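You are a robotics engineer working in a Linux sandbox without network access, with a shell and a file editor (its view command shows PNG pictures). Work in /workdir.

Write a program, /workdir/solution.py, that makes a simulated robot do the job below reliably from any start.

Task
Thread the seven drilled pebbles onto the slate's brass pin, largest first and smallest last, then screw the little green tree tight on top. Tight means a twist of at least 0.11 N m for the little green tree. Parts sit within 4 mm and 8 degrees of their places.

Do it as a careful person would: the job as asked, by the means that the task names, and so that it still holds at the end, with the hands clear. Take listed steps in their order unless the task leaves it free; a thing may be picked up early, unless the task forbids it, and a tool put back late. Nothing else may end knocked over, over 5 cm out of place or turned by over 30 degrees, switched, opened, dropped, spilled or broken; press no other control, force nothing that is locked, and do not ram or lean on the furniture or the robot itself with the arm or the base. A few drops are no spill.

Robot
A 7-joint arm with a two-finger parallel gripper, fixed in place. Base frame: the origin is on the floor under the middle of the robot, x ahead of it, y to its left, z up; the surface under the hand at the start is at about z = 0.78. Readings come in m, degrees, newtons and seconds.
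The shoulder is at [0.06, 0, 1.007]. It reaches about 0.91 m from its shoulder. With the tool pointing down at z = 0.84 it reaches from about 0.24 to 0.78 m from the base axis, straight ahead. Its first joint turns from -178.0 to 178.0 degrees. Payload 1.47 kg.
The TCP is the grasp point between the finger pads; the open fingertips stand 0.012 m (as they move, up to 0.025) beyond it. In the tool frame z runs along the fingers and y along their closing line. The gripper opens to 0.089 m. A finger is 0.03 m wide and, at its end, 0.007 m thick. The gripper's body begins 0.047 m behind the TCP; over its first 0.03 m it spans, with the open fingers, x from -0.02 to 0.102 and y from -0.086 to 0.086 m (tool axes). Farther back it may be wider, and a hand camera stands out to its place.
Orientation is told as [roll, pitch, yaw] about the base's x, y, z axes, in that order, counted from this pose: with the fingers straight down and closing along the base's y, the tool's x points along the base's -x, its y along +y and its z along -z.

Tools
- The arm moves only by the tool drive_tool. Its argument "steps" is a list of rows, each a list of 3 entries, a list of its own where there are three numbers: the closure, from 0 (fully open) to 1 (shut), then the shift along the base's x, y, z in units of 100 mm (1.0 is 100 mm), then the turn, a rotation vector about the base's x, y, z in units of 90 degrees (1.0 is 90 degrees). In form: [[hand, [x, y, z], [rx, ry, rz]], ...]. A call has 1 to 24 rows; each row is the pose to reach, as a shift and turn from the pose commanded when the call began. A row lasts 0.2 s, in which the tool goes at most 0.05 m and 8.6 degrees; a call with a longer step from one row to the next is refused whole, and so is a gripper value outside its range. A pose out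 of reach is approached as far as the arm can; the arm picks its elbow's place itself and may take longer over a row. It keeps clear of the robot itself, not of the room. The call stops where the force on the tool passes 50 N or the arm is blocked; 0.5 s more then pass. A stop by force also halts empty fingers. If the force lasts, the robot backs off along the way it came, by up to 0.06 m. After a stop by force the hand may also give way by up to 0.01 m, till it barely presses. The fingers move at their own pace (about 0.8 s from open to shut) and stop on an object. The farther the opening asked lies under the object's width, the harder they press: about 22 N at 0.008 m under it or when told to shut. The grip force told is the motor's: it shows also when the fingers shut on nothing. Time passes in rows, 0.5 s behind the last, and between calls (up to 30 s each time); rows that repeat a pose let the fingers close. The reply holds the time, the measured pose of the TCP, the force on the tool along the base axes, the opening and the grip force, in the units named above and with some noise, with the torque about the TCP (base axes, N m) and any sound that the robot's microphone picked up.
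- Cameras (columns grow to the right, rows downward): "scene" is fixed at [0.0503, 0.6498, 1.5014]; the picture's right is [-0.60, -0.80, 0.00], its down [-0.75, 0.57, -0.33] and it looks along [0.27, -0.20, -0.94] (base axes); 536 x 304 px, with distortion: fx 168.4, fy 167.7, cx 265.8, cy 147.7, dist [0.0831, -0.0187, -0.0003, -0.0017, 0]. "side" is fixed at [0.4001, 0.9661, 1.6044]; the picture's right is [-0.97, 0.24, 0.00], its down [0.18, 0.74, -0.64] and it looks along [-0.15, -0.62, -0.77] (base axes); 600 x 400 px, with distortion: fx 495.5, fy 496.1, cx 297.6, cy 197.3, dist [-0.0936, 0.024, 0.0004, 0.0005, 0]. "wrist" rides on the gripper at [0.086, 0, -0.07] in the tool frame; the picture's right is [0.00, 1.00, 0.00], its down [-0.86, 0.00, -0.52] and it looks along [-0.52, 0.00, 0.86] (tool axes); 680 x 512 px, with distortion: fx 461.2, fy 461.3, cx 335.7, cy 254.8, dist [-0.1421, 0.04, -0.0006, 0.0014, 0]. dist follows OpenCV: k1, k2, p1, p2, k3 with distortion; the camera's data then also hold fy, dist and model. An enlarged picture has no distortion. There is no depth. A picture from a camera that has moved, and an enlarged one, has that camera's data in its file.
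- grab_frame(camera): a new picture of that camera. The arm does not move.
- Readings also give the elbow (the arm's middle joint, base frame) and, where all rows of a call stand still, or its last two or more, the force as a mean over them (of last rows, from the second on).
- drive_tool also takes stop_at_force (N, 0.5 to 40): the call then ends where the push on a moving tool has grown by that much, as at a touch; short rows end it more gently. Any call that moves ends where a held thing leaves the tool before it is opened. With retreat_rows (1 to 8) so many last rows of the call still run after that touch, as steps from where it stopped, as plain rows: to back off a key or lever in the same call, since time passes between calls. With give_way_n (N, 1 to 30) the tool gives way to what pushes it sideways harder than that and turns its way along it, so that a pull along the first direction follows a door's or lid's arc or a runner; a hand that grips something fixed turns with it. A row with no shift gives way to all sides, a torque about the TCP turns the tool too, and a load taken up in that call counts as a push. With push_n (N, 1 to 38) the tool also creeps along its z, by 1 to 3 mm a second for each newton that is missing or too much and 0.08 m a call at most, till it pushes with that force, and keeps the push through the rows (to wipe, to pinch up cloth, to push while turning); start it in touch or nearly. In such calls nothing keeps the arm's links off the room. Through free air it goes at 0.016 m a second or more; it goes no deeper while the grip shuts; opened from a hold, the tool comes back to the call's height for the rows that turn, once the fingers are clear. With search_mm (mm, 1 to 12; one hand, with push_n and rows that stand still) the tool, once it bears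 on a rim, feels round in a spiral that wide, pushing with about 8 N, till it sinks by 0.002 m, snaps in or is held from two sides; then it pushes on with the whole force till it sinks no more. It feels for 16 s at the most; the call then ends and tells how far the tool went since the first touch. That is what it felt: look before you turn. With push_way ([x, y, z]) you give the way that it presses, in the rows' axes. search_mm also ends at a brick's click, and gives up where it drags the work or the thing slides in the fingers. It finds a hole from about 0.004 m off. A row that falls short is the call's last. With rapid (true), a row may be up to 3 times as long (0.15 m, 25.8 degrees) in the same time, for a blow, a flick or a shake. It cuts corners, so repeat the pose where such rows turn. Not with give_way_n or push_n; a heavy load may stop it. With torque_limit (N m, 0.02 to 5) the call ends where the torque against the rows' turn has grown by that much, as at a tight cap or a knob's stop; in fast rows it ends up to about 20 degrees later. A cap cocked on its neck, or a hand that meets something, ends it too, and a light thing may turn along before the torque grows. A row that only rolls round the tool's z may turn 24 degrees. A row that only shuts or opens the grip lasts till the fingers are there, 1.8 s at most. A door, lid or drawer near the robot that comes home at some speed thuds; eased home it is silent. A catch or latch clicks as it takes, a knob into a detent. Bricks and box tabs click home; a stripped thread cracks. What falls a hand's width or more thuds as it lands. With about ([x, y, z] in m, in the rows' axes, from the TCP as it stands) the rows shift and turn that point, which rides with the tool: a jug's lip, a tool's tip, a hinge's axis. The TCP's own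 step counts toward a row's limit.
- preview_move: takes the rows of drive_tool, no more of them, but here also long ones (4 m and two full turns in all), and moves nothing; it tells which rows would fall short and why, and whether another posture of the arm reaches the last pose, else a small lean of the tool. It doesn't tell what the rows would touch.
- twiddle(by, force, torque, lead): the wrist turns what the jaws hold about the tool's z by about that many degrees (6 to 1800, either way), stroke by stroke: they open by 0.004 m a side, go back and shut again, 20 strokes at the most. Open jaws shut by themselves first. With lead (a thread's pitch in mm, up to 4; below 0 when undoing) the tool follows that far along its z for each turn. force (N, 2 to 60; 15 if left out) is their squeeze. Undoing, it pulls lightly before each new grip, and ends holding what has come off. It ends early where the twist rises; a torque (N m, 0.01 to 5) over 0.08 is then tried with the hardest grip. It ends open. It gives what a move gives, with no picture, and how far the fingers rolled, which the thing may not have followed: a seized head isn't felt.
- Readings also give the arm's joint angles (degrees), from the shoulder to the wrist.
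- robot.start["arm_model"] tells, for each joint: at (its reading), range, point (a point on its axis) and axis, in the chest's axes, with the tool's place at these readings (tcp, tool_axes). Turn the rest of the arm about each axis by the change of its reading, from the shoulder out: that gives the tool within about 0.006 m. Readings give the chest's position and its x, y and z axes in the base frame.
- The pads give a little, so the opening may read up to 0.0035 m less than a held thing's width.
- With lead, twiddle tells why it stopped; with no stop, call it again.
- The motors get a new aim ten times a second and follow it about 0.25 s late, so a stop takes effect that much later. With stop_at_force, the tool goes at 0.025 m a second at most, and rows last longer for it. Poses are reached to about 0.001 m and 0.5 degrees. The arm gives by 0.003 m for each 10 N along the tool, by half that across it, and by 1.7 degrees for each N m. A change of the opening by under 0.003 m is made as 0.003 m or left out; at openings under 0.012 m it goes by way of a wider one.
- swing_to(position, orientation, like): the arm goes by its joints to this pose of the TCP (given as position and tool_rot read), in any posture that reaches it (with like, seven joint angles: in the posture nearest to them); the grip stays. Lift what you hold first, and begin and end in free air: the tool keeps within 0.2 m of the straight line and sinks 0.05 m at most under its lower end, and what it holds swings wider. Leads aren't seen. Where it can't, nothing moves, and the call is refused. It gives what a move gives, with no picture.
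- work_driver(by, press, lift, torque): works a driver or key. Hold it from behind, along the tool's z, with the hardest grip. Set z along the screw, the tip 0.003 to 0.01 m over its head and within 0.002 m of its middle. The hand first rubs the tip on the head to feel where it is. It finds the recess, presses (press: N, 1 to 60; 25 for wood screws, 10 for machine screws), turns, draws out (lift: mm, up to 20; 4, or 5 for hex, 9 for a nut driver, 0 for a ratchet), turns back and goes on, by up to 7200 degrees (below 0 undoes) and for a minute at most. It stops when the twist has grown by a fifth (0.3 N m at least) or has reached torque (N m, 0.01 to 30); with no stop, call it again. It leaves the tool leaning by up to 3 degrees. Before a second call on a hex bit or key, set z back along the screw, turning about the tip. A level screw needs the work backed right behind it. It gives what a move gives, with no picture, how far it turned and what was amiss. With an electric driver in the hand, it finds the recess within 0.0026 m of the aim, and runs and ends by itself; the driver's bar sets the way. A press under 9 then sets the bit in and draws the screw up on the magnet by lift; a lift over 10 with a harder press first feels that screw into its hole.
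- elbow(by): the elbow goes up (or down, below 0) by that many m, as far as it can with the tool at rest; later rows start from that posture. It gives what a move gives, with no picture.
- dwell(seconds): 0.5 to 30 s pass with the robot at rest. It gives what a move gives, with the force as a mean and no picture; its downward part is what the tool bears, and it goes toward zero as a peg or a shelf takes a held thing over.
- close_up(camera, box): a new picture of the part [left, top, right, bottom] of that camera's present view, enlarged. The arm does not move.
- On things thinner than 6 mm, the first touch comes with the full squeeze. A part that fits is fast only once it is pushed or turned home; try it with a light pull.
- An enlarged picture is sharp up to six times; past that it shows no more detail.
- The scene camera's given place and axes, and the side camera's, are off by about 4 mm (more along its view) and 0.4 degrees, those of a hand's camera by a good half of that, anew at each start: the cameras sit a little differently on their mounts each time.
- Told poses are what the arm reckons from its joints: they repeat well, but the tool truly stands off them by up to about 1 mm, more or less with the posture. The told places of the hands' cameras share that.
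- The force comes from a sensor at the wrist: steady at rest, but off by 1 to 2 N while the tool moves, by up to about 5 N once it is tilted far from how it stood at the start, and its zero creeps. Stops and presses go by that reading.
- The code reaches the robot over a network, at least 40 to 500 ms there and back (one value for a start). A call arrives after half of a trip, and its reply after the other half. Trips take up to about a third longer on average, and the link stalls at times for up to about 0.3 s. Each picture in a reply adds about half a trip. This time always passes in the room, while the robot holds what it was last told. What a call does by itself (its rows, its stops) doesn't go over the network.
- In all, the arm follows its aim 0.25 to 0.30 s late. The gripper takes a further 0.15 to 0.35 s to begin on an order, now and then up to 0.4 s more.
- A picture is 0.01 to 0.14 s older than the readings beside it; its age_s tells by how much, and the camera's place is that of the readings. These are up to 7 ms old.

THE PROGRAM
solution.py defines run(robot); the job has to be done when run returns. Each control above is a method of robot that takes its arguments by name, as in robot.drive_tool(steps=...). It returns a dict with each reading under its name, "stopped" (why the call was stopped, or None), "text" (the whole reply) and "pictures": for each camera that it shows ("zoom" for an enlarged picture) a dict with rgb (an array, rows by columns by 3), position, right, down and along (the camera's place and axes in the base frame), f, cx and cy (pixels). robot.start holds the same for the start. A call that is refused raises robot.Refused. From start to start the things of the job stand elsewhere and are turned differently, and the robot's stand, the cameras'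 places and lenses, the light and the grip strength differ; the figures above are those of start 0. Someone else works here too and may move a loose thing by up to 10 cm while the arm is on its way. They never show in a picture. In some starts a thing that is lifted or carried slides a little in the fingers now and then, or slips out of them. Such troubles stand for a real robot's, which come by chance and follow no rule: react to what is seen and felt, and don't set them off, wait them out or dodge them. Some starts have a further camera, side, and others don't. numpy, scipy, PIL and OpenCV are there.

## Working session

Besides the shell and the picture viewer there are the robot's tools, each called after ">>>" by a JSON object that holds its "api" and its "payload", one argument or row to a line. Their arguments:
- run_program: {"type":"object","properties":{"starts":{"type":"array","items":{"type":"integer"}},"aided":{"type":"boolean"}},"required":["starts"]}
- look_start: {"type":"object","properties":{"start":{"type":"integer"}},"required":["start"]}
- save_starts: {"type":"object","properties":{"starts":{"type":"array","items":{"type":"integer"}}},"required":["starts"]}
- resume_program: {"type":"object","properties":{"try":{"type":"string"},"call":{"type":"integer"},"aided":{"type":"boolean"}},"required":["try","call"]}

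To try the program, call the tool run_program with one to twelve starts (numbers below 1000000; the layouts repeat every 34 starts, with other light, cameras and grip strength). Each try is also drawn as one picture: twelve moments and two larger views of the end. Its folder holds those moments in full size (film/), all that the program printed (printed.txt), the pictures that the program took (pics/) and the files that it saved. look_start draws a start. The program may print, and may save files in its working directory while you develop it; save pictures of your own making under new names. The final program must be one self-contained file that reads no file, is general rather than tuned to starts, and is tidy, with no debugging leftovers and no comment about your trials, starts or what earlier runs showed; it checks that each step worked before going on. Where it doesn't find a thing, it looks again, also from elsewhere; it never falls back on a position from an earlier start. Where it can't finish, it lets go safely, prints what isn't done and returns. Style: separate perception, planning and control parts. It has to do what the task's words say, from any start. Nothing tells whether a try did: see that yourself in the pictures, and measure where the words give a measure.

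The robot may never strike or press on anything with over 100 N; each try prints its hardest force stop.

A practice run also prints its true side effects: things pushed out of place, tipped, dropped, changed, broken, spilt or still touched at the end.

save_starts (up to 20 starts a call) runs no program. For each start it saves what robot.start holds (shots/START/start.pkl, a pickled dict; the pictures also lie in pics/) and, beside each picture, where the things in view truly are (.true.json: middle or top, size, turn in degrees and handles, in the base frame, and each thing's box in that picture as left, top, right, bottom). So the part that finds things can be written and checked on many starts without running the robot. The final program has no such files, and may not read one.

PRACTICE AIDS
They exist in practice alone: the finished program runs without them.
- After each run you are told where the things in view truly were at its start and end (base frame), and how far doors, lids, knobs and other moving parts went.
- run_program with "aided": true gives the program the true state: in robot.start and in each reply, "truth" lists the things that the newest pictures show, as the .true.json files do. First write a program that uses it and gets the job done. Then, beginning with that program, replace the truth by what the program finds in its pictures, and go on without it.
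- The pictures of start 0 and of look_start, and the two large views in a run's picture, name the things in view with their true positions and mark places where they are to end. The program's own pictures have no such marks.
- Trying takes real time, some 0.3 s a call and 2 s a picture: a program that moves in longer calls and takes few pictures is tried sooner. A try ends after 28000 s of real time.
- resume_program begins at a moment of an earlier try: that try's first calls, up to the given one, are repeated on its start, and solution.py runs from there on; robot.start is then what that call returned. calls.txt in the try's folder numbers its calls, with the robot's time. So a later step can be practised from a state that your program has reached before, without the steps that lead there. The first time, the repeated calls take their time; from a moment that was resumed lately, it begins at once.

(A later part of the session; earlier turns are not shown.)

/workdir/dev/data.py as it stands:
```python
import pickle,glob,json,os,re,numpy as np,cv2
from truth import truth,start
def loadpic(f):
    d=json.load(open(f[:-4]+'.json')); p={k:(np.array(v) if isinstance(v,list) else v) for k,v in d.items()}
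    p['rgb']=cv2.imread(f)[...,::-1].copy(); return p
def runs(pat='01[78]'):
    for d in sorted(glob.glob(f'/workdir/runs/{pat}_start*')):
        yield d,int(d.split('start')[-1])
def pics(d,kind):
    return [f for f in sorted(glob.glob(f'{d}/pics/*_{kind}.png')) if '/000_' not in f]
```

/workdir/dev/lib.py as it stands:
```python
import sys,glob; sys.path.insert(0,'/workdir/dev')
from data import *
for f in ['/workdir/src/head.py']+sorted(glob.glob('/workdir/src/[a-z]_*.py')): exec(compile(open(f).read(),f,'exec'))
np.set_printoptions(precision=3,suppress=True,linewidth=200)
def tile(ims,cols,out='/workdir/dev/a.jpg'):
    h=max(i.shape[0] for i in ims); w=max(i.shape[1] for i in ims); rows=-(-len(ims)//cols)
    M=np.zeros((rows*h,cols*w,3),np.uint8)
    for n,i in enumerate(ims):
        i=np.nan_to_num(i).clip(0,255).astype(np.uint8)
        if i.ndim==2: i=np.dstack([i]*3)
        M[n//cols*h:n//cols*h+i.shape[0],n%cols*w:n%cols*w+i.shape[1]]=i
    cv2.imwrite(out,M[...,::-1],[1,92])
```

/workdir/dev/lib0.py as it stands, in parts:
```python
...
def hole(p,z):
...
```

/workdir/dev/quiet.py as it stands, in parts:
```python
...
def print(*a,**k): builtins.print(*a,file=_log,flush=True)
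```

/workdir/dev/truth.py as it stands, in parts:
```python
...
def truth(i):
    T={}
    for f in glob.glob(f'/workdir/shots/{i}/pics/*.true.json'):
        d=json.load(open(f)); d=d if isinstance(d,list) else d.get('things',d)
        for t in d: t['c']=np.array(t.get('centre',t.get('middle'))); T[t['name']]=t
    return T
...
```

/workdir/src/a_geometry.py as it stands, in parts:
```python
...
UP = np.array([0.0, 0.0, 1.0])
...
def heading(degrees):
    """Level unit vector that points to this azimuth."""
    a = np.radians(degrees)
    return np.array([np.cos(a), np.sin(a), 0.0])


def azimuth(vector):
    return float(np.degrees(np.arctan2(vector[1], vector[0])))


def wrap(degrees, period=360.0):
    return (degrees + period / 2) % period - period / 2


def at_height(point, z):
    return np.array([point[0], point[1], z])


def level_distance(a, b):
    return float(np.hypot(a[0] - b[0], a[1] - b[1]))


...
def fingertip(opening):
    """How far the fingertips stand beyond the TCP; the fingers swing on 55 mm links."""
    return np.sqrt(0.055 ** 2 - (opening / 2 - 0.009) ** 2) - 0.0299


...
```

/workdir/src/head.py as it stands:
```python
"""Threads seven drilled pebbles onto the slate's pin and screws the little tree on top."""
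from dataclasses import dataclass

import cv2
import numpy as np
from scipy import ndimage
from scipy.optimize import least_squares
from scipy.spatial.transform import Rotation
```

View /workdir/dev/a.jpg

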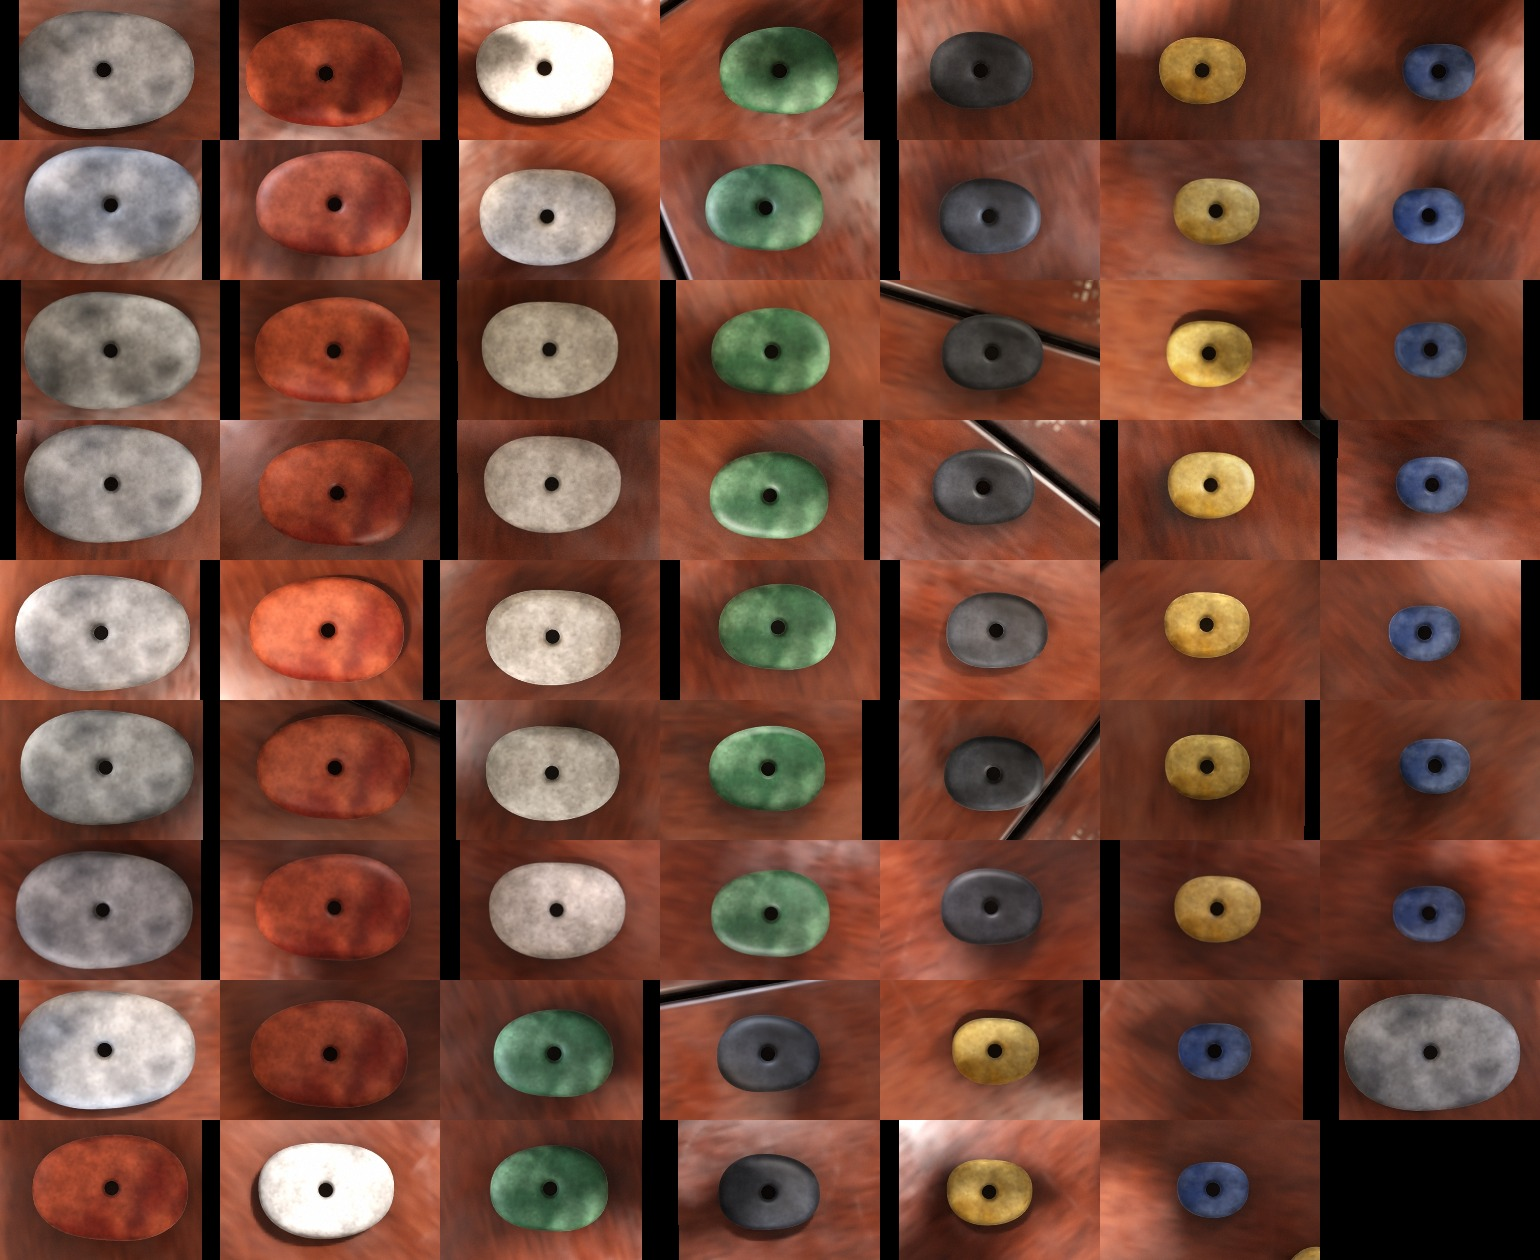

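View /workdir/dev/b.jpg

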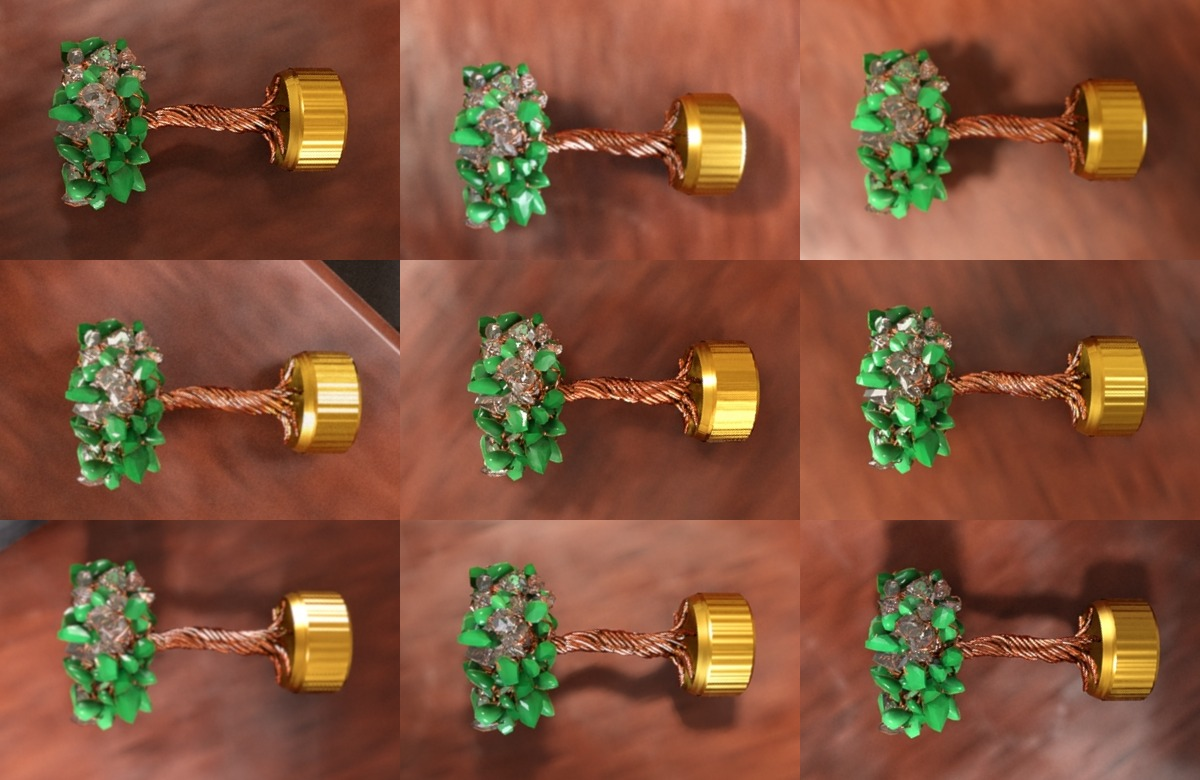

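```bash
cd /workdir; cat > src/a_facts.py <<'E'

# ---------------------------------------------------------------- the things of the job

BENCH_Z = 0.78
SLATE_TOP = BENCH_Z + 0.0235
SLATE_RADIUS = 0.072
PIN_TOP = BENCH_Z + 0.155
PIN_RADIUS = 0.003
HOLE_RADIUS = 0.00375
NUT_RADIUS, NUT_LENGTH = 0.0127, 0.015
CROWN_RADIUS, TREE_LENGTH = 0.022, 0.070
TREE_SLOPE = 10.0           # a lying tree rests on its nut and its wider crown


@dataclass(frozen=True)
class Kind:
    """One of the pebbles; tint is (log red/green, log blue/green)."""
    name: str
    length: float
    width: float
    height: float
    tint: tuple

    def radius(self, angle):
        """Distance from the hole to the outline, at an angle (degrees) from the long axis."""
        a = np.radians(angle)
        return (np.abs(2 * np.cos(a) / self.length) ** 2.3
                + np.abs(2 * np.sin(a) / self.width) ** 2.3) ** (-1 / 2.3)

    def extent(self, angle):
        """Width between two jaws that close along that angle from the long axis."""
        around = np.arange(0, 360, 3.0)
        return float(2 * (self.radius(around) * np.cos(np.radians(around - angle))).max())


KINDS = (                   # largest first
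    Kind("grey", 0.085, 0.0564, 0.019, (0.05, -0.03)),
    Kind("red", 0.076, 0.0515, 0.018, (0.76, -0.33)),
    Kind("white", 0.066, 0.0465, 0.018, (0.06, -0.07)),
    Kind("green", 0.057, 0.0415, 0.017, (-0.30, -0.32)),
    Kind("black", 0.050, 0.0369, 0.017, (0.05, -0.01)),
    Kind("yellow", 0.042, 0.0319, 0.016, (0.22, -0.60)),
    Kind("blue", 0.035, 0.0273, 0.016, (-0.10, 0.30)),
)

E
cat > src/b_camera.py <<'E'


# ---------------------------------------------------------------- perception

class View:
    """One picture with the camera's place and lens; shift and turn correct the told mount."""

    def __init__(self, picture, shift=(0, 0, 0), turn=(0, 0, 0)):
        told = np.stack([picture["right"], picture["down"], picture["along"]], axis=1)
        self.picture = picture
        self.position = picture["position"] + told @ np.asarray(shift, float)
        self.axes = told @ Rotation.from_rotvec(turn).as_matrix()
        self.focal = np.array([picture["f"], picture.get("fy", picture["f"])])
        self.centre = np.array([picture["cx"], picture["cy"]])
        self.dist = np.array(picture.get("dist", np.zeros(5)), float)
        self.hidden = []

    def project(self, points):
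        """Pixels (column, row) of points; NaN for points far outside the lens's field."""
        local = (np.asarray(points, float) - self.position) @ self.axes
        depth = np.where(local[..., 2] > 1e-3, local[..., 2], np.nan)
        a, b = local[..., 0] / depth, local[..., 1] / depth
        r2 = np.where(a * a + b * b < 2.0, a * a + b * b, np.nan)
        k1, k2, p1, p2, k3 = self.dist
        bulge = 1 + r2 * (k1 + r2 * (k2 + r2 * k3))
        u = a * bulge + 2 * p1 * a * b + p2 * (r2 + 2 * a * a)
        v = b * bulge + p1 * (r2 + 2 * b * b) + 2 * p2 * a * b
        return np.stack([u, v], axis=-1) * self.focal + self.centre

    def slide(self, point, z):
        """The point at height z on the line of sight through point."""
        ray = point - self.position
        return self.position + ray * (z - self.position[2]) / ray[..., 2:]

    def slant(self, point):
        """Tangent of the angle between the line of sight to point and the vertical."""
        return level_distance(point, self.position) / (self.position[2] - point[2])

    def hide(self, corners):
        """Leave out of the picture what lies behind the convex body with these corners."""
        pixels = self.project(corners)
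        pixels = pixels[np.isfinite(pixels).all(axis=1)]
        if len(pixels) > 2:
            self.hidden.append(cv2.convexHull(np.round(pixels).astype(np.int32)))

    def colours(self, points, grain=0.0):
        """Log colours at a 2-D array of points, smoothed over grain (m); NaN where unseen."""
        image = self.picture["rgb"].astype(np.float32)
        spread = grain * self.focal[0] / np.linalg.norm(points.mean(axis=(0, 1)) - self.position)
        if spread > 0.4:
            image = cv2.GaussianBlur(image, (0, 0), spread)
        image = np.log(image + 8)
        for outline in self.hidden:
            cv2.fillConvexPoly(image, outline, (np.nan,) * 3)
        pixels = np.nan_to_num(self.project(points), nan=-10).astype(np.float32)
        return cv2.remap(image, pixels[..., 0], pixels[..., 1], cv2.INTER_LINEAR,
                         borderMode=cv2.BORDER_CONSTANT, borderValue=(np.nan,) * 3)


def square_grid(centre, half, step, az=0.0):
    """Level grid of points; its columns run along az."""
    ticks = np.arange(-round(half / step), round(half / step) + 1) * step
    return centre + ticks[None, :, None] * heading(az) + ticks[:, None, None] * heading(az + 90)


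def polar_grid(centre, angles, radii):
    ways = np.array([heading(angle) for angle in angles])
    return centre + ways[:, None, :] * np.asarray(radii)[None, :, None]


def tint(colours):
    return colours[..., [0, 2]] - colours[..., 1:2]


def is_grey(colours):
    t = tint(colours)
    return (t[..., 0] > -0.12) & (t[..., 0] < 0.24) & (np.abs(t[..., 1]) < 0.2)


def is_brass(colours):
    t = tint(colours)
    return (t[..., 1] < -0.35) & (t[..., 0] > -0.05) & (t[..., 0] < -0.62 * t[..., 1])


def is_leaf(colours):
    t = tint(colours)
    return (t[..., 0] < -0.25) & (t[..., 1] < -0.2)


def is_bench(colours):
    """Reddish wood, also where the lamps glare on it."""
    t = tint(colours)
    glare = (colours[..., 1] > 4.9) & (t[..., 0] > 0.08) & (t[..., 1] > -0.2)
    return ((t[..., 0] > 0.26) & (t[..., 1] < 0.02)) | glare | (colours[..., 2] > 5.45)


def ring_mean(image, inner, outer):
    """Mean of image over a ring (radii in cells) round each cell."""
    y, x = np.ogrid[-int(outer):int(outer) + 1, -int(outer):int(outer) + 1]
    ring = ((np.hypot(x, y) >= inner) & (np.hypot(x, y) <= outer)).astype(np.float32)
    return cv2.filter2D(image.astype(np.float32), -1, ring / ring.sum(), borderType=cv2.BORDER_CONSTANT)


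def peaks(score, least, apart, most):
    """Cells (row, column) of the highest local maxima, the best first."""
    score = np.nan_to_num(score, nan=-np.inf)
    cells = np.argwhere((score >= ndimage.maximum_filter(score, 2 * apart + 1)) & (score > least))
    chosen = []
    for cell in sorted(map(tuple, cells), key=lambda cell: -score[cell]):
        if all(np.hypot(cell[0] - other[0], cell[1] - other[1]) > apart for other in chosen):
            chosen.append(cell)
        if len(chosen) == most:
            break
    return chosen


@dataclass
class Pebble:
    kind: Kind
    hole: np.ndarray        # the middle of the hole's upper end
    yaw: float              # azimuth of the long axis
    score: float


def find_pebbles(view, centre, half, floor=BENCH_Z):
    """The drilled pebbles that lie at height floor round centre, as {kind: Pebble}."""
    points = square_grid(at_height(centre, floor + 0.016), half, 0.001)
    light = view.colours(points, 0.0005).max(axis=2)
    unseen = ndimage.maximum_filter(np.isnan(light), 9)
    light = np.nan_to_num(light)
    blurred = cv2.GaussianBlur(light, (0, 0), 1.2)
    around = np.min([np.roll(blurred, np.round(7.5 * heading(a)[:2]).astype(int), axis=(0, 1))
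                     for a in range(0, 360, 30)], axis=0)
    depth = np.where(unseen, 0, around - blurred)
    darkness = np.where(depth > 0.1, ring_mean(light, 5, 8) - ring_mean(light, 0, 3), 0)
    found = {}
    for cell in peaks(darkness, 0.2, 8, 40):
        pebble = match_outline(view, points[cell], floor)
        if pebble and (pebble.kind not in found or pebble.score > found[pebble.kind].score):
            found[pebble.kind] = pebble
    return found


def match_outline(view, hole, floor):
    """The pebble whose colour and outline are seen round this hole, or None."""
    angles, radii = np.arange(0, 360, 5.0), np.arange(0.006, 0.052, 0.0005)
    middle = at_height(hole, floor + 0.009)
    colours = view.colours(polar_grid(middle, angles, radii), 0.0003)
    face = colours[:, radii < 0.0125].reshape(-1, 3)
    if np.isnan(face).mean() > 0.3:
        return None
    face_tint = np.nanmedian(tint(face), axis=0)
    edge = np.linalg.norm(np.roll(colours, -2, axis=1) - np.roll(colours, 2, axis=1), axis=2)
    seen = np.isfinite(edge)
    edge = np.nan_to_num(edge / (edge + 0.15))
    wide_edge = ndimage.maximum_filter1d(edge, 5, axis=1)
    aslant = 0.010 * view.slant(middle) * np.cos(np.radians(angles - azimuth(middle - view.position)))
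    yaws = np.arange(0, 180, 3.0)
    rays = np.arange(len(angles))
    best = None
    for kind in KINDS:
        off_colour = np.linalg.norm(face_tint - kind.tint)
        if off_colour > 0.33:
            continue
        outline = np.hypot(kind.radius(angles[None] - yaws[:, None]), aslant)
        cells = np.round((outline - radii[0]) / 0.0005).astype(int)
        inside = np.maximum(cells - 12, 6)
        visible = seen[rays, cells]
        fit = (0.5 * (wide_edge + edge)[rays, cells] - edge[rays, inside]) * visible
        scores = fit.sum(axis=1) / np.maximum(visible.sum(axis=1), 0.85 * len(angles)) - 0.3 * off_colour
        if best is None or scores.max() > best.score:
            best = Pebble(kind, at_height(hole, floor + kind.height - 0.001),
                          float(yaws[scores.argmax()]), float(scores.max()))
    return best if best and best.score > 0.12 else None


def find_slates(view, centre, half):
    """Places where the slate may stand, as (score, tip of its pin): a grey patch under a brass tip."""
    points = square_grid(at_height(centre, SLATE_TOP - 0.008), half, 0.002)
    colours = view.colours(points, 0.001)
    seen = np.isfinite(colours[..., 0])
    grey = is_grey(colours) & (colours[..., 1] < 5.4)
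    within = ring_mean(grey, 12, 27) / np.maximum(ring_mean(seen, 12, 27), 0.75)
    beyond = ring_mean(grey, 36, 44) / np.maximum(ring_mean(seen, 36, 44), 0.3)
    brass = is_brass(view.colours(points + (PIN_TOP - 0.005 - points[0, 0, 2]) * UP, 0.0005))
    tips = ndimage.maximum_filter(ring_mean(brass, 0, 1), 9)
    patch = cv2.GaussianBlur(within - beyond, (0, 0), 2)
    return [(float(patch[cell] + 0.5 * tips[cell]), at_height(points[cell], PIN_TOP))
            for cell in peaks(patch, 0.45, 25, 3)]


@dataclass
class Tree:
    nut: np.ndarray         # the middle of the nut
    yaw: float              # azimuth from the nut to the crown
    score: float

    def along(self, distance):
        """The point on the tree's axis that far from the nut's middle."""
        slope = np.radians(TREE_SLOPE)
        return self.nut + distance * (np.cos(slope) * heading(self.yaw) + np.sin(slope) * UP)


def find_tree(view, centre, half, floor=BENCH_Z):
    """The lying tree: a brass nut with a speckled green crown at its right distance, or None."""
    points = square_grid(at_height(centre, floor + 0.016), half, 0.001)
    colours = view.colours(points, 0.0004)
    leaves = view.colours(points + 0.010 * UP, 0.0004)
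    light = np.nan_to_num(leaves[..., 1], nan=4.5)
    rough = ring_mean(np.abs(light - cv2.GaussianBlur(light, (0, 0), 2)) > 0.09, 0, 4)
    crown = is_leaf(leaves) & (rough > 0.25)
    brass = is_brass(colours)
    nuts = ring_mean(brass, 0, 8) - ring_mean(brass, 15, 20)
    best = None
    for cell in peaks(nuts, 0.3, 15, 12):
        offsets = points[crown] - points[cell]
        distance = np.hypot(offsets[:, 0], offsets[:, 1])
        near = offsets[(distance > 0.035) & (distance < 0.072)]
        if len(near) < 100:
            continue
        middle = np.median(near, axis=0)
        bunched = (np.linalg.norm(near - middle, axis=1) < 0.026).sum()
        score = float(nuts[cell] * min(1.0, bunched / 300))
        if score > 0.25 and (best is None or score > best.score):
            best = Tree(at_height(points[cell], floor + NUT_RADIUS + 0.001), azimuth(middle), score)
    return best
E
mv src/a_geometry.py src/b_geometry.py; mv src/b_camera.py src/c_perception.py
cat > dev/t_survey.py <<'E'
exec(open('/workdir/dev/lib.py').read())
import time,itertools
def hidefingers(v,w=0.0887):
    c,s=np.cos(np.radians(31.2)),np.sin(np.radians(31.2))
    M=np.array([[0,-c,-s],[1,0,0],[0,-s,c]]); axes=v.axes@M.T; tcp=View(v.picture).position-axes@np.array([0.086,0,-0.07])
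    for side in (1,-1):
        P=np.array([[x,side*y,z] for x in (-0.019,0.019) for y,z in ((w/2-0.003,fingertip(w)+0.003),(w/2+0.011,fingertip(w)+0.003),(w/2-0.003,-0.04),(w/2+0.03,-0.04))])
        v.hide(tcp+P@axes.T)
    v.hide(tcp+np.array([[x,y,z] for x in (-0.03,0.03) for y in (-0.05,0.05) for z in (-0.046,-0.06)])@axes.T)
    return v
if __name__=='__main__':
  tt=0;n=0
  for d,s in runs():
    T=truth(s); out={k.name:[] for k in KINDS}; bad=[]; sl=[]; tr=[]
    for f in pics(d,'wrist'):
        v=hidefingers(View(loadpic(f)))
        if v.position[2]<1.195: continue
        t0=time.time(); F=find_pebbles(v,v.position,0.38); S=find_slates(v,v.position,0.38); R=find_tree(v,v.position,0.38); tt+=time.time()-t0; n+=1
        for k,p in F.items():
            t=T[k.name+' drilled pebble']; e=level_distance(p.hole,t['c'])
            if e<0.012: out[k.name].append('%.2f(%d)'%(p.score,wrap(p.yaw-t['yaw'],180)))
            else: bad.append((f[-13:-10],k.name,round(p.score,2),p.hole[:2],[q[:6] for q,t in T.items() if level_distance(p.hole,t['c'])<0.02]))
        for k in KINDS:
            t=T[k.name+' drilled pebble']
            if k not in F and np.isfinite(v.colours(polar_grid(t['c'],range(0,360,30),[k.width/2]))).all(): out[k.name].append('MISS'+f[-13:-10])
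        sl+=['%.2f:%d'%(a,1000*level_distance(b,T['slate cairn base']['c'])) for a,b in S]
        if R: t=T['little green tree']; tr.append('%.2f:%d,%d'%(R.score,1000*level_distance(R.along(0.0275),t['c']),wrap(R.yaw+180-t['yaw'])))
    print(s,' | '.join(k[:3]+' '+' '.join(v) for k,v in out.items())); print('    BAD',bad) if bad else 0; print('    slate',*sl,' tree',*tr)
  print(tt/n)
E
python3 dev/t_survey.py
```

```text
0 gre 0.49(1) 0.44(-2) | red 0.30(-1) 0.27(5) | whi 0.66(0) 0.57(6) | gre 0.43(-5) 0.31(-11) | bla 0.47(3) 0.40(0) 0.27(-12) | yel 0.33(-37) 0.52(5) MISS014 | blu 0.38(19) 0.36(-14) 0.37(1)
    BAD [('002', 'red', 0.17, array([0.591, 0.452]), []), ('005', 'white', 0.18, array([0.911, 0.149]), []), ('005', 'red', 0.13, array([0.894, 0.299]), []), ('005', 'yellow', 0.14, array([0.982, 0.296]), []), ('007', 'red', 0.16, array([0.229, 0.818]), []), ('009', 'white', 0.16, array([0.205, 0.215]), []), ('012', 'black', 0.13, array([0.107, 0.29 ]), []), ('012', 'grey', 0.15, array([0.358, 0.586]), []), ('014', 'black', 0.12, array([0.175, 0.526]), ['yellow'])]
    slate 0.90:19 0.57:390 0.57:285 1.39:6 0.67:398 1.45:5 0.52:250 0.45:277 0.96:9 0.49:393 0.58:210  tree 0.93:2,4 0.96:2,10
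3 gre 0.39(-7) 0.43(-4) 0.56(2) 0.30(-1) | red 0.31(-6) 0.22(3) 0.17(15) | whi 0.60(-2) 0.48(1) | gre 0.45(-5) | bla 0.29(-19) 0.38(2) 0.33(8) 0.17(-1) | yel 0.35(7) 0.47(16) | blu 0.44(-3) 0.48(-3) 0.24(-48)
    BAD [('005', 'white', 0.17, array([0.983, 0.215]), []), ('005', 'black', 0.13, array([0.947, 0.225]), []), ('005', 'grey', 0.14, array([0.968, 0.237]), []), ('007', 'white', 0.13, array([0.83 , 0.541]), []), ('012', 'white', 0.15, array([0.128, 0.369]), []), ('017', 'black', 0.16, array([-0.106,  0.481]), []), ('020', 'white', 0.21, array([-0.03 ,  0.353]), []), ('020', 'grey', 0.2, array([-0.06 ,  0.313]), []), ('020', 'yellow', 0.21, array([-0.006,  0.604]), [])]
    slate 0.60:535 0.55:460 1.35:4 0.62:174 0.95:6 0.50:411 0.66:8 0.47:408 1.01:13 0.48:274 0.48:211 0.71:533 0.55:600 0.45:575  tree 0.62:3,8 0.93:6,13 0.76:4,9
11 gre 0.30(-3) 0.45(0) 0.40(3) | red 0.32(-5) 0.30(7) | whi 0.35(-4) 0.41(8) 0.58(2) 0.43(-1) | gre 0.32(1) 0.32(7) 0.39(-2) | bla 0.17(60) 0.40(-18) 0.13(-3) | yel 0.31(15) 0.31(0) 0.46(-3) | blu 0.34(0) 0.34(-9) 0.39(3)
    BAD [('002', 'grey', 0.18, array([0.039, 0.315]), []), ('014', 'white', 0.25, array([0.526, 0.764]), []), ('017', 'white', 0.21, array([0.987, 0.076]), []), ('017', 'grey', 0.13, array([0.969, 0.1  ]), []), ('019', 'white', 0.12, array([0.582, 0.314]), ['black '])]
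    slate 0.55:432 0.63:459 1.44:4 0.51:278 1.45:4 0.56:60 0.55:451 0.55:669 0.48:579 0.61:34  tree 0.74:6,8 0.96:4,9
13 gre 0.43(2) 0.38(-7) | red 0.38(1) 0.30(4) 0.25(1) | whi 0.66(-2) 0.29(7) | gre 0.43(-10) | bla 0.31(-5) 0.35(-8) 0.35(-11) | yel 0.41(0) 0.45(-6) 0.47(6) | blu 0.27(5) 0.36(-1) 0.33(14)
    BAD [('005', 'black', 0.33, array([0.875, 0.431]), []), ('005', 'white', 0.14, array([0.948, 0.042]), []), ('005', 'red', 0.16, array([0.98, 0.17]), []), ('007', 'red', 0.13, array([0.664, 0.415]), []), ('012', 'black', 0.15, array([0.148, 0.29 ]), []), ('014', 'grey', 0.13, array([0.449, 0.62 ]), []), ('014', 'black', 0.16, array([0.444, 0.665]), ['coiler'])]
    slate 1.28:9 0.63:203 0.86:565 0.59:98 1.47:3 0.79:163 0.68:8 0.57:337  tree 0.94:4,8
19 gre 0.38(6) | red 0.30(-1) 0.30(8) | whi 0.57(-4) 0.57(-1) 0.56(-4) | gre 0.15(41) 0.43(-4) 0.36(-10) 0.33(-4) | bla 0.26(-56) 0.41(-17) 0.38(-5) 0.17(-17) | yel 0.35(-7) 0.22(-49) 0.49(2) 0.47(-4) | blu 0.23(13) 0.38(4) 0.25(-71)
    BAD [('002', 'grey', 0.15, array([0.019, 0.31 ]), []), ('007', 'red', 0.16, array([0.368, 0.578]), []), ('007', 'grey', 0.14, array([0.384, 0.637]), []), ('014', 'white', 0.25, array([0.804, 0.513]), []), ('017', 'red', 0.15, array([ 1.014, -0.067]), []), ('017', 'white', 0.13, array([0.909, 0.412]), []), ('017', 'black', 0.13, array([0.919, 0.061]), []), ('019', 'red', 0.14, array([0.611, 0.365]), [])]
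    slate 1.43:3 0.61:263 0.70:224 0.59:31 0.52:449 1.45:1 0.54:151 0.72:20 0.48:327 0.55:800 0.55:568 0.50:293 0.66:796  tree 0.94:5,3 0.85:3,8
2 gre 0.45(-1) 0.44(-1) | red 0.26(-7) 0.24(-1) 0.28(5) | whi 0.62(-3) 0.55(3) 0.46(-9) | gre 0.31(-16) 0.36(-4) 0.37(11) | bla 0.28(7) 0.31(-8) 0.31(-29) | yel 0.38(16) 0.53(7) 0.40(1) | blu 0.41(9)
    BAD [('002', 'grey', 0.18, array([0.03 , 0.359]), []), ('002', 'black', 0.14, array([0.124, 0.295]), []), ('007', 'grey', 0.13, array([0.329, 0.736]), []), ('007', 'red', 0.14, array([0.369, 0.78 ]), []), ('012', 'white', 0.21, array([0.289, 0.19 ]), []), ('015', 'white', 0.17, array([0.884, 0.107]), []), ('015', 'black', 0.3, array([0.808, 0.505]), []), ('015', 'grey', 0.14, array([0.882, 0.088]), [])]
    slate 1.44:7 0.64:221 0.64:306 0.48:272 0.85:20 0.45:424 1.45:5 0.55:168 0.48:237 0.83:15 0.75:706 0.58:287 0.56:635  tree 0.87:9,3
22 gre 0.45(-1) | red 0.36(1) 0.23(-2) 0.29(4) | whi 0.44(-2) 0.38(-2) 0.58(-2) 0.48(-2) | gre 0.37(-1) | bla 0.28(2) 0.41(-4) 0.53(8) | yel 0.44(3) 0.48(6) 0.50(-6) | blu 0.41(5) 0.46(5)
    BAD [('002', 'grey', 0.21, array([-0.038,  0.32 ]), []), ('004', 'white', 0.19, array([-0.068,  0.514]), []), ('007', 'red', 0.17, array([0.142, 0.805]), []), ('007', 'grey', 0.14, array([0.436, 0.552]), []), ('007', 'black', 0.2, array([0.37 , 0.889]), []), ('009', 'grey', 0.14, array([0.151, 0.328]), []), ('012', 'red', 0.14, array([0.363, 0.517]), []), ('014', 'white', 0.26, array([0.871, 0.442]), []), ('014', 'grey', 0.22, array([0.889, 0.461]), [])]
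    slate 0.47:433 0.71:27 0.46:265 1.45:4 1.45:4 0.47:283 0.65:24 0.63:587 0.53:387  tree 1.00:5,10
24 gre 0.43(0) 0.40(3) 0.35(6) | red 0.28(0) | whi 0.60(-5) 0.68(-2) | gre 0.35(4) 0.45(-2) | bla 0.25(38) 0.51(-1) 0.36(8) 0.22(2) | yel 0.46(-1) 0.31(-4) 0.42(2) | blu 0.38(4) 0.41(22) 0.27(40)
    BAD [('002', 'grey', 0.18, array([0.479, 0.585]), []), ('004', 'black', 0.12, array([0.489, 0.727]), []), ('004', 'grey', 0.13, array([0.103, 0.503]), []), ('007', 'red', 0.13, array([0.329, 0.759]), []), ('007', 'white', 0.19, array([0.45 , 0.654]), []), ('009', 'white', 0.12, array([0.29 , 0.216]), []), ('011', 'red', 0.12, array([0.431, 0.233]), []), ('011', 'white', 0.15, array([0.322, 0.05 ]), []), ('014', 'grey', 0.15, array([1.004, 0.121]), []), ('014', 'black', 0.16, array([0.979, 0.147]), []), ('014', 'white', 0.12, array([0.982, 0.198]), [])]
    slate 0.70:5 0.56:373 0.51:166 0.50:17 0.46:286 0.90:2 0.47:151 0.96:5 0.51:472 0.57:734 0.52:470 0.45:418  tree 0.82:2,7 0.54:7,-2 0.91:4,4
29 gre 0.47(-1) | red 0.38(1) 0.23(-11) 0.17(-23) 0.31(1) | whi 0.50(-5) 0.57(4) 0.50(1) | gre 0.46(-3) 0.37(-6) 0.38(3) | bla 0.25(16) 0.40(1) 0.31(-8) | yel 0.55(4) | blu 0.45(12) 0.34(-3) 0.39(-6)
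    BAD [('002', 'grey', 0.18, array([0.364, 0.136]), []), ('002', 'white', 0.13, array([0.39 , 0.122]), []), ('005', 'black', 0.18, array([0.808, 0.567]), []), ('005', 'white', 0.18, array([0.872, 0.195]), []), ('005', 'grey', 0.16, array([0.85 , 0.213]), []), ('007', 'white', 0.22, array([0.795, 0.582]), []), ('007', 'grey', 0.12, array([0.367, 0.722]), []), ('012', 'grey', 0.2, array([0.107, 0.318]), []), ('014', 'grey', 0.13, array([0.273, 0.933]), [])]
    slate 0.64:401 0.49:179 0.66:689 0.47:454 1.35:3 0.64:283 0.50:417 1.45:2 0.57:287 1.45:6 0.58:299 0.57:228 0.49:318  tree 0.99:1,10 0.74:9,2
31 gre 0.45(4) | red 0.30(5) 0.30(2) 0.40(-1) 0.23(-1) | whi 0.50(-2) | gre 0.44(4) 0.31(-14) 0.40(-8) | bla 0.29(5) 0.29(-61) 0.30(-4) 0.23(5) | yel 0.46(-2) | blu 0.19(-4) 0.46(-13) 0.31(-46) 0.33(23)
    BAD [('005', 'white', 0.17, array([0.914, 0.089]), []), ('005', 'red', 0.27, array([0.64 , 0.416]), []), ('007', 'white', 0.28, array([0.836, 0.473]), []), ('010', 'white', 0.13, array([0.28 , 0.159]), []), ('015', 'red', 0.12, array([0.328, 0.615]), []), ('015', 'grey', 0.12, array([0.476, 0.77 ]), []), ('017', 'red', 0.15, array([0.165, 0.857]), []), ('020', 'grey', 0.22, array([-0.048,  0.35 ]), [])]
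    slate 0.50:424 0.75:392 0.67:676 0.59:424 0.62:13 0.55:81 0.54:328 1.45:5 0.48:266 0.46:255 1.44:3 0.69:324 0.62:351 0.49:189 0.47:228 0.72:594 0.60:489 0.49:499  tree 0.69:0,7 1.00:1,11
33 gre 0.31(-1) 0.45(-1) 0.50(2) | red 0.24(-10) 0.31(14) | whi 0.47(9) 0.56(3) 0.41(6) 0.45(-9) | gre 0.25(24) 0.49(-3) 0.37(-9) | bla 0.25(31) 0.32(-8) 0.39(16) | yel 0.45(-7) 0.37(11) 0.32(-25) | blu 0.26(40) 0.38(1) 0.30(-17)
    BAD [('002', 'grey', 0.16, array([0.073, 0.338]), []), ('015', 'white', 0.17, array([0.996, 0.234]), []), ('015', 'grey', 0.12, array([1.016, 0.222]), [])]
    slate 0.66:440 0.65:393 1.35:4 0.84:272 0.96:3 0.53:288 0.88:17 0.47:441 0.74:689  tree 0.95:5,7 0.99:2,8 0.91:8,3
5 gre 0.39(6) 0.47(-3) 0.43(-3) | red 0.13(-3) 0.19(-9) 0.32(-3) | whi 0.47(0) 0.58(3) | gre 0.49(-8) | bla 0.37(-10) | yel 0.47(8) 0.27(-1) 0.58(-1) 0.44(-4) | blu 0.32(63) 0.43(24) 0.36(-21)
    BAD [('007', 'white', 0.12, array([0.611, 0.709]), []), ('009', 'red', 0.13, array([0.343, 0.435]), ['yellow'])]
    slate 0.58:553 0.55:466 0.51:451 0.49:21 1.36:3 1.46:3 0.48:325 0.65:18  tree 0.99:5,6 0.94:4,5 0.61:3,3
6 gre 0.31(8) 0.41(2) 0.42(2) 0.35(5) | red 0.16(12) 0.24(0) | whi 0.58(0) | gre 0.37(-1) 0.29(-1) 0.31(-1) | bla 0.36(1) 0.21(-20) 0.30(7) | yel 0.51(6) 0.38(9) 0.49(-3) | blu 0.35(3) 0.31(-15) 0.26(-33)
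    BAD [('002', 'white', 0.21, array([0.082, 0.383]), []), ('002', 'grey', 0.19, array([0.156, 0.308]), []), ('002', 'black', 0.13, array([0.18 , 0.286]), []), ('010', 'white', 0.16, array([0.294, 0.207]), []), ('015', 'red', 0.14, array([0.741, 0.523]), [])]
    slate 0.95:6 0.59:15 0.53:251 1.19:4 0.51:340 0.95:3 0.47:360 0.61:460  tree 1.00:4,12 0.80:2,10 0.96:5,7
8 gre 0.28(3) 0.45(-3) 0.47(-3) | red 0.20(-4) 0.17(-1) | whi 0.80(1) | gre 0.17(-1) 0.48(-7) 0.30(-10) | bla 0.30(8) 0.34(-7) 0.41(-4) 0.30(2) | yel 0.42(3) 0.50(0) MISS014 | blu 0.29(-15) 0.38(-9) 0.35(-3)
    BAD [('002', 'white', 0.13, array([0.35 , 0.134]), []), ('002', 'grey', 0.14, array([0.377, 0.112]), []), ('005', 'black', 0.13, array([0.968, 0.244]), []), ('005', 'grey', 0.17, array([0.973, 0.227]), []), ('005', 'white', 0.13, array([0.954, 0.245]), []), ('007', 'white', 0.13, array([0.512, 0.828]), []), ('010', 'red', 0.13, array([0.269, 0.555]), []), ('012', 'white', 0.18, array([0.09 , 0.381]), [])]
    slate 0.60:505 0.50:414 0.85:3 0.95:4 0.58:389 1.05:2 0.49:403 0.65:12 0.51:306  tree 0.80:5,12 0.80:4,7 1.00:6,3
0.48856410254602844
```

```bash
cd /workdir; python3 - <<'E'
exec(open('/workdir/dev/t_survey.py').read().split("if __name__")[0])
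ims=[]
for d,s in runs():
    T=truth(s)
    for f in pics(d,'wrist'):
        v=hidefingers(View(loadpic(f)))
        if v.position[2]<1.195: continue
        F=find_pebbles(v,v.position,0.38)
        for k,p in F.items():
            t=T[k.name+' drilled pebble']; e=level_distance(p.hole,t['c'])
            if (e<0.012 and (abs(wrap(p.yaw-t['yaw'],180))>22 or p.score<0.2)) or (e>0.012 and p.score>0.21):
                az=azimuth(p.hole-v.position); im=np.exp(v.colours(square_grid(at_height(p.hole,0.789),0.045,0.0004,az)))-8; im=np.nan_to_num(im).clip(0,255).astype(np.uint8).copy()
                for a in range(0,360,15):
                    r=k.radius(a+az-p.yaw)/0.0004; cv2.circle(im,(int(112+r*np.cos(np.radians(a))),int(112+r*np.sin(np.radians(a)))),1,(0,255,255),-1)
                cv2.putText(im,'%s %.2f s%.2f'%(k.name,p.score,v.slant(p.hole)),(2,12),0,0.45,(255,255,0)); ims.append(im)
tile(ims,8)
E
```

```text
(no output)
```

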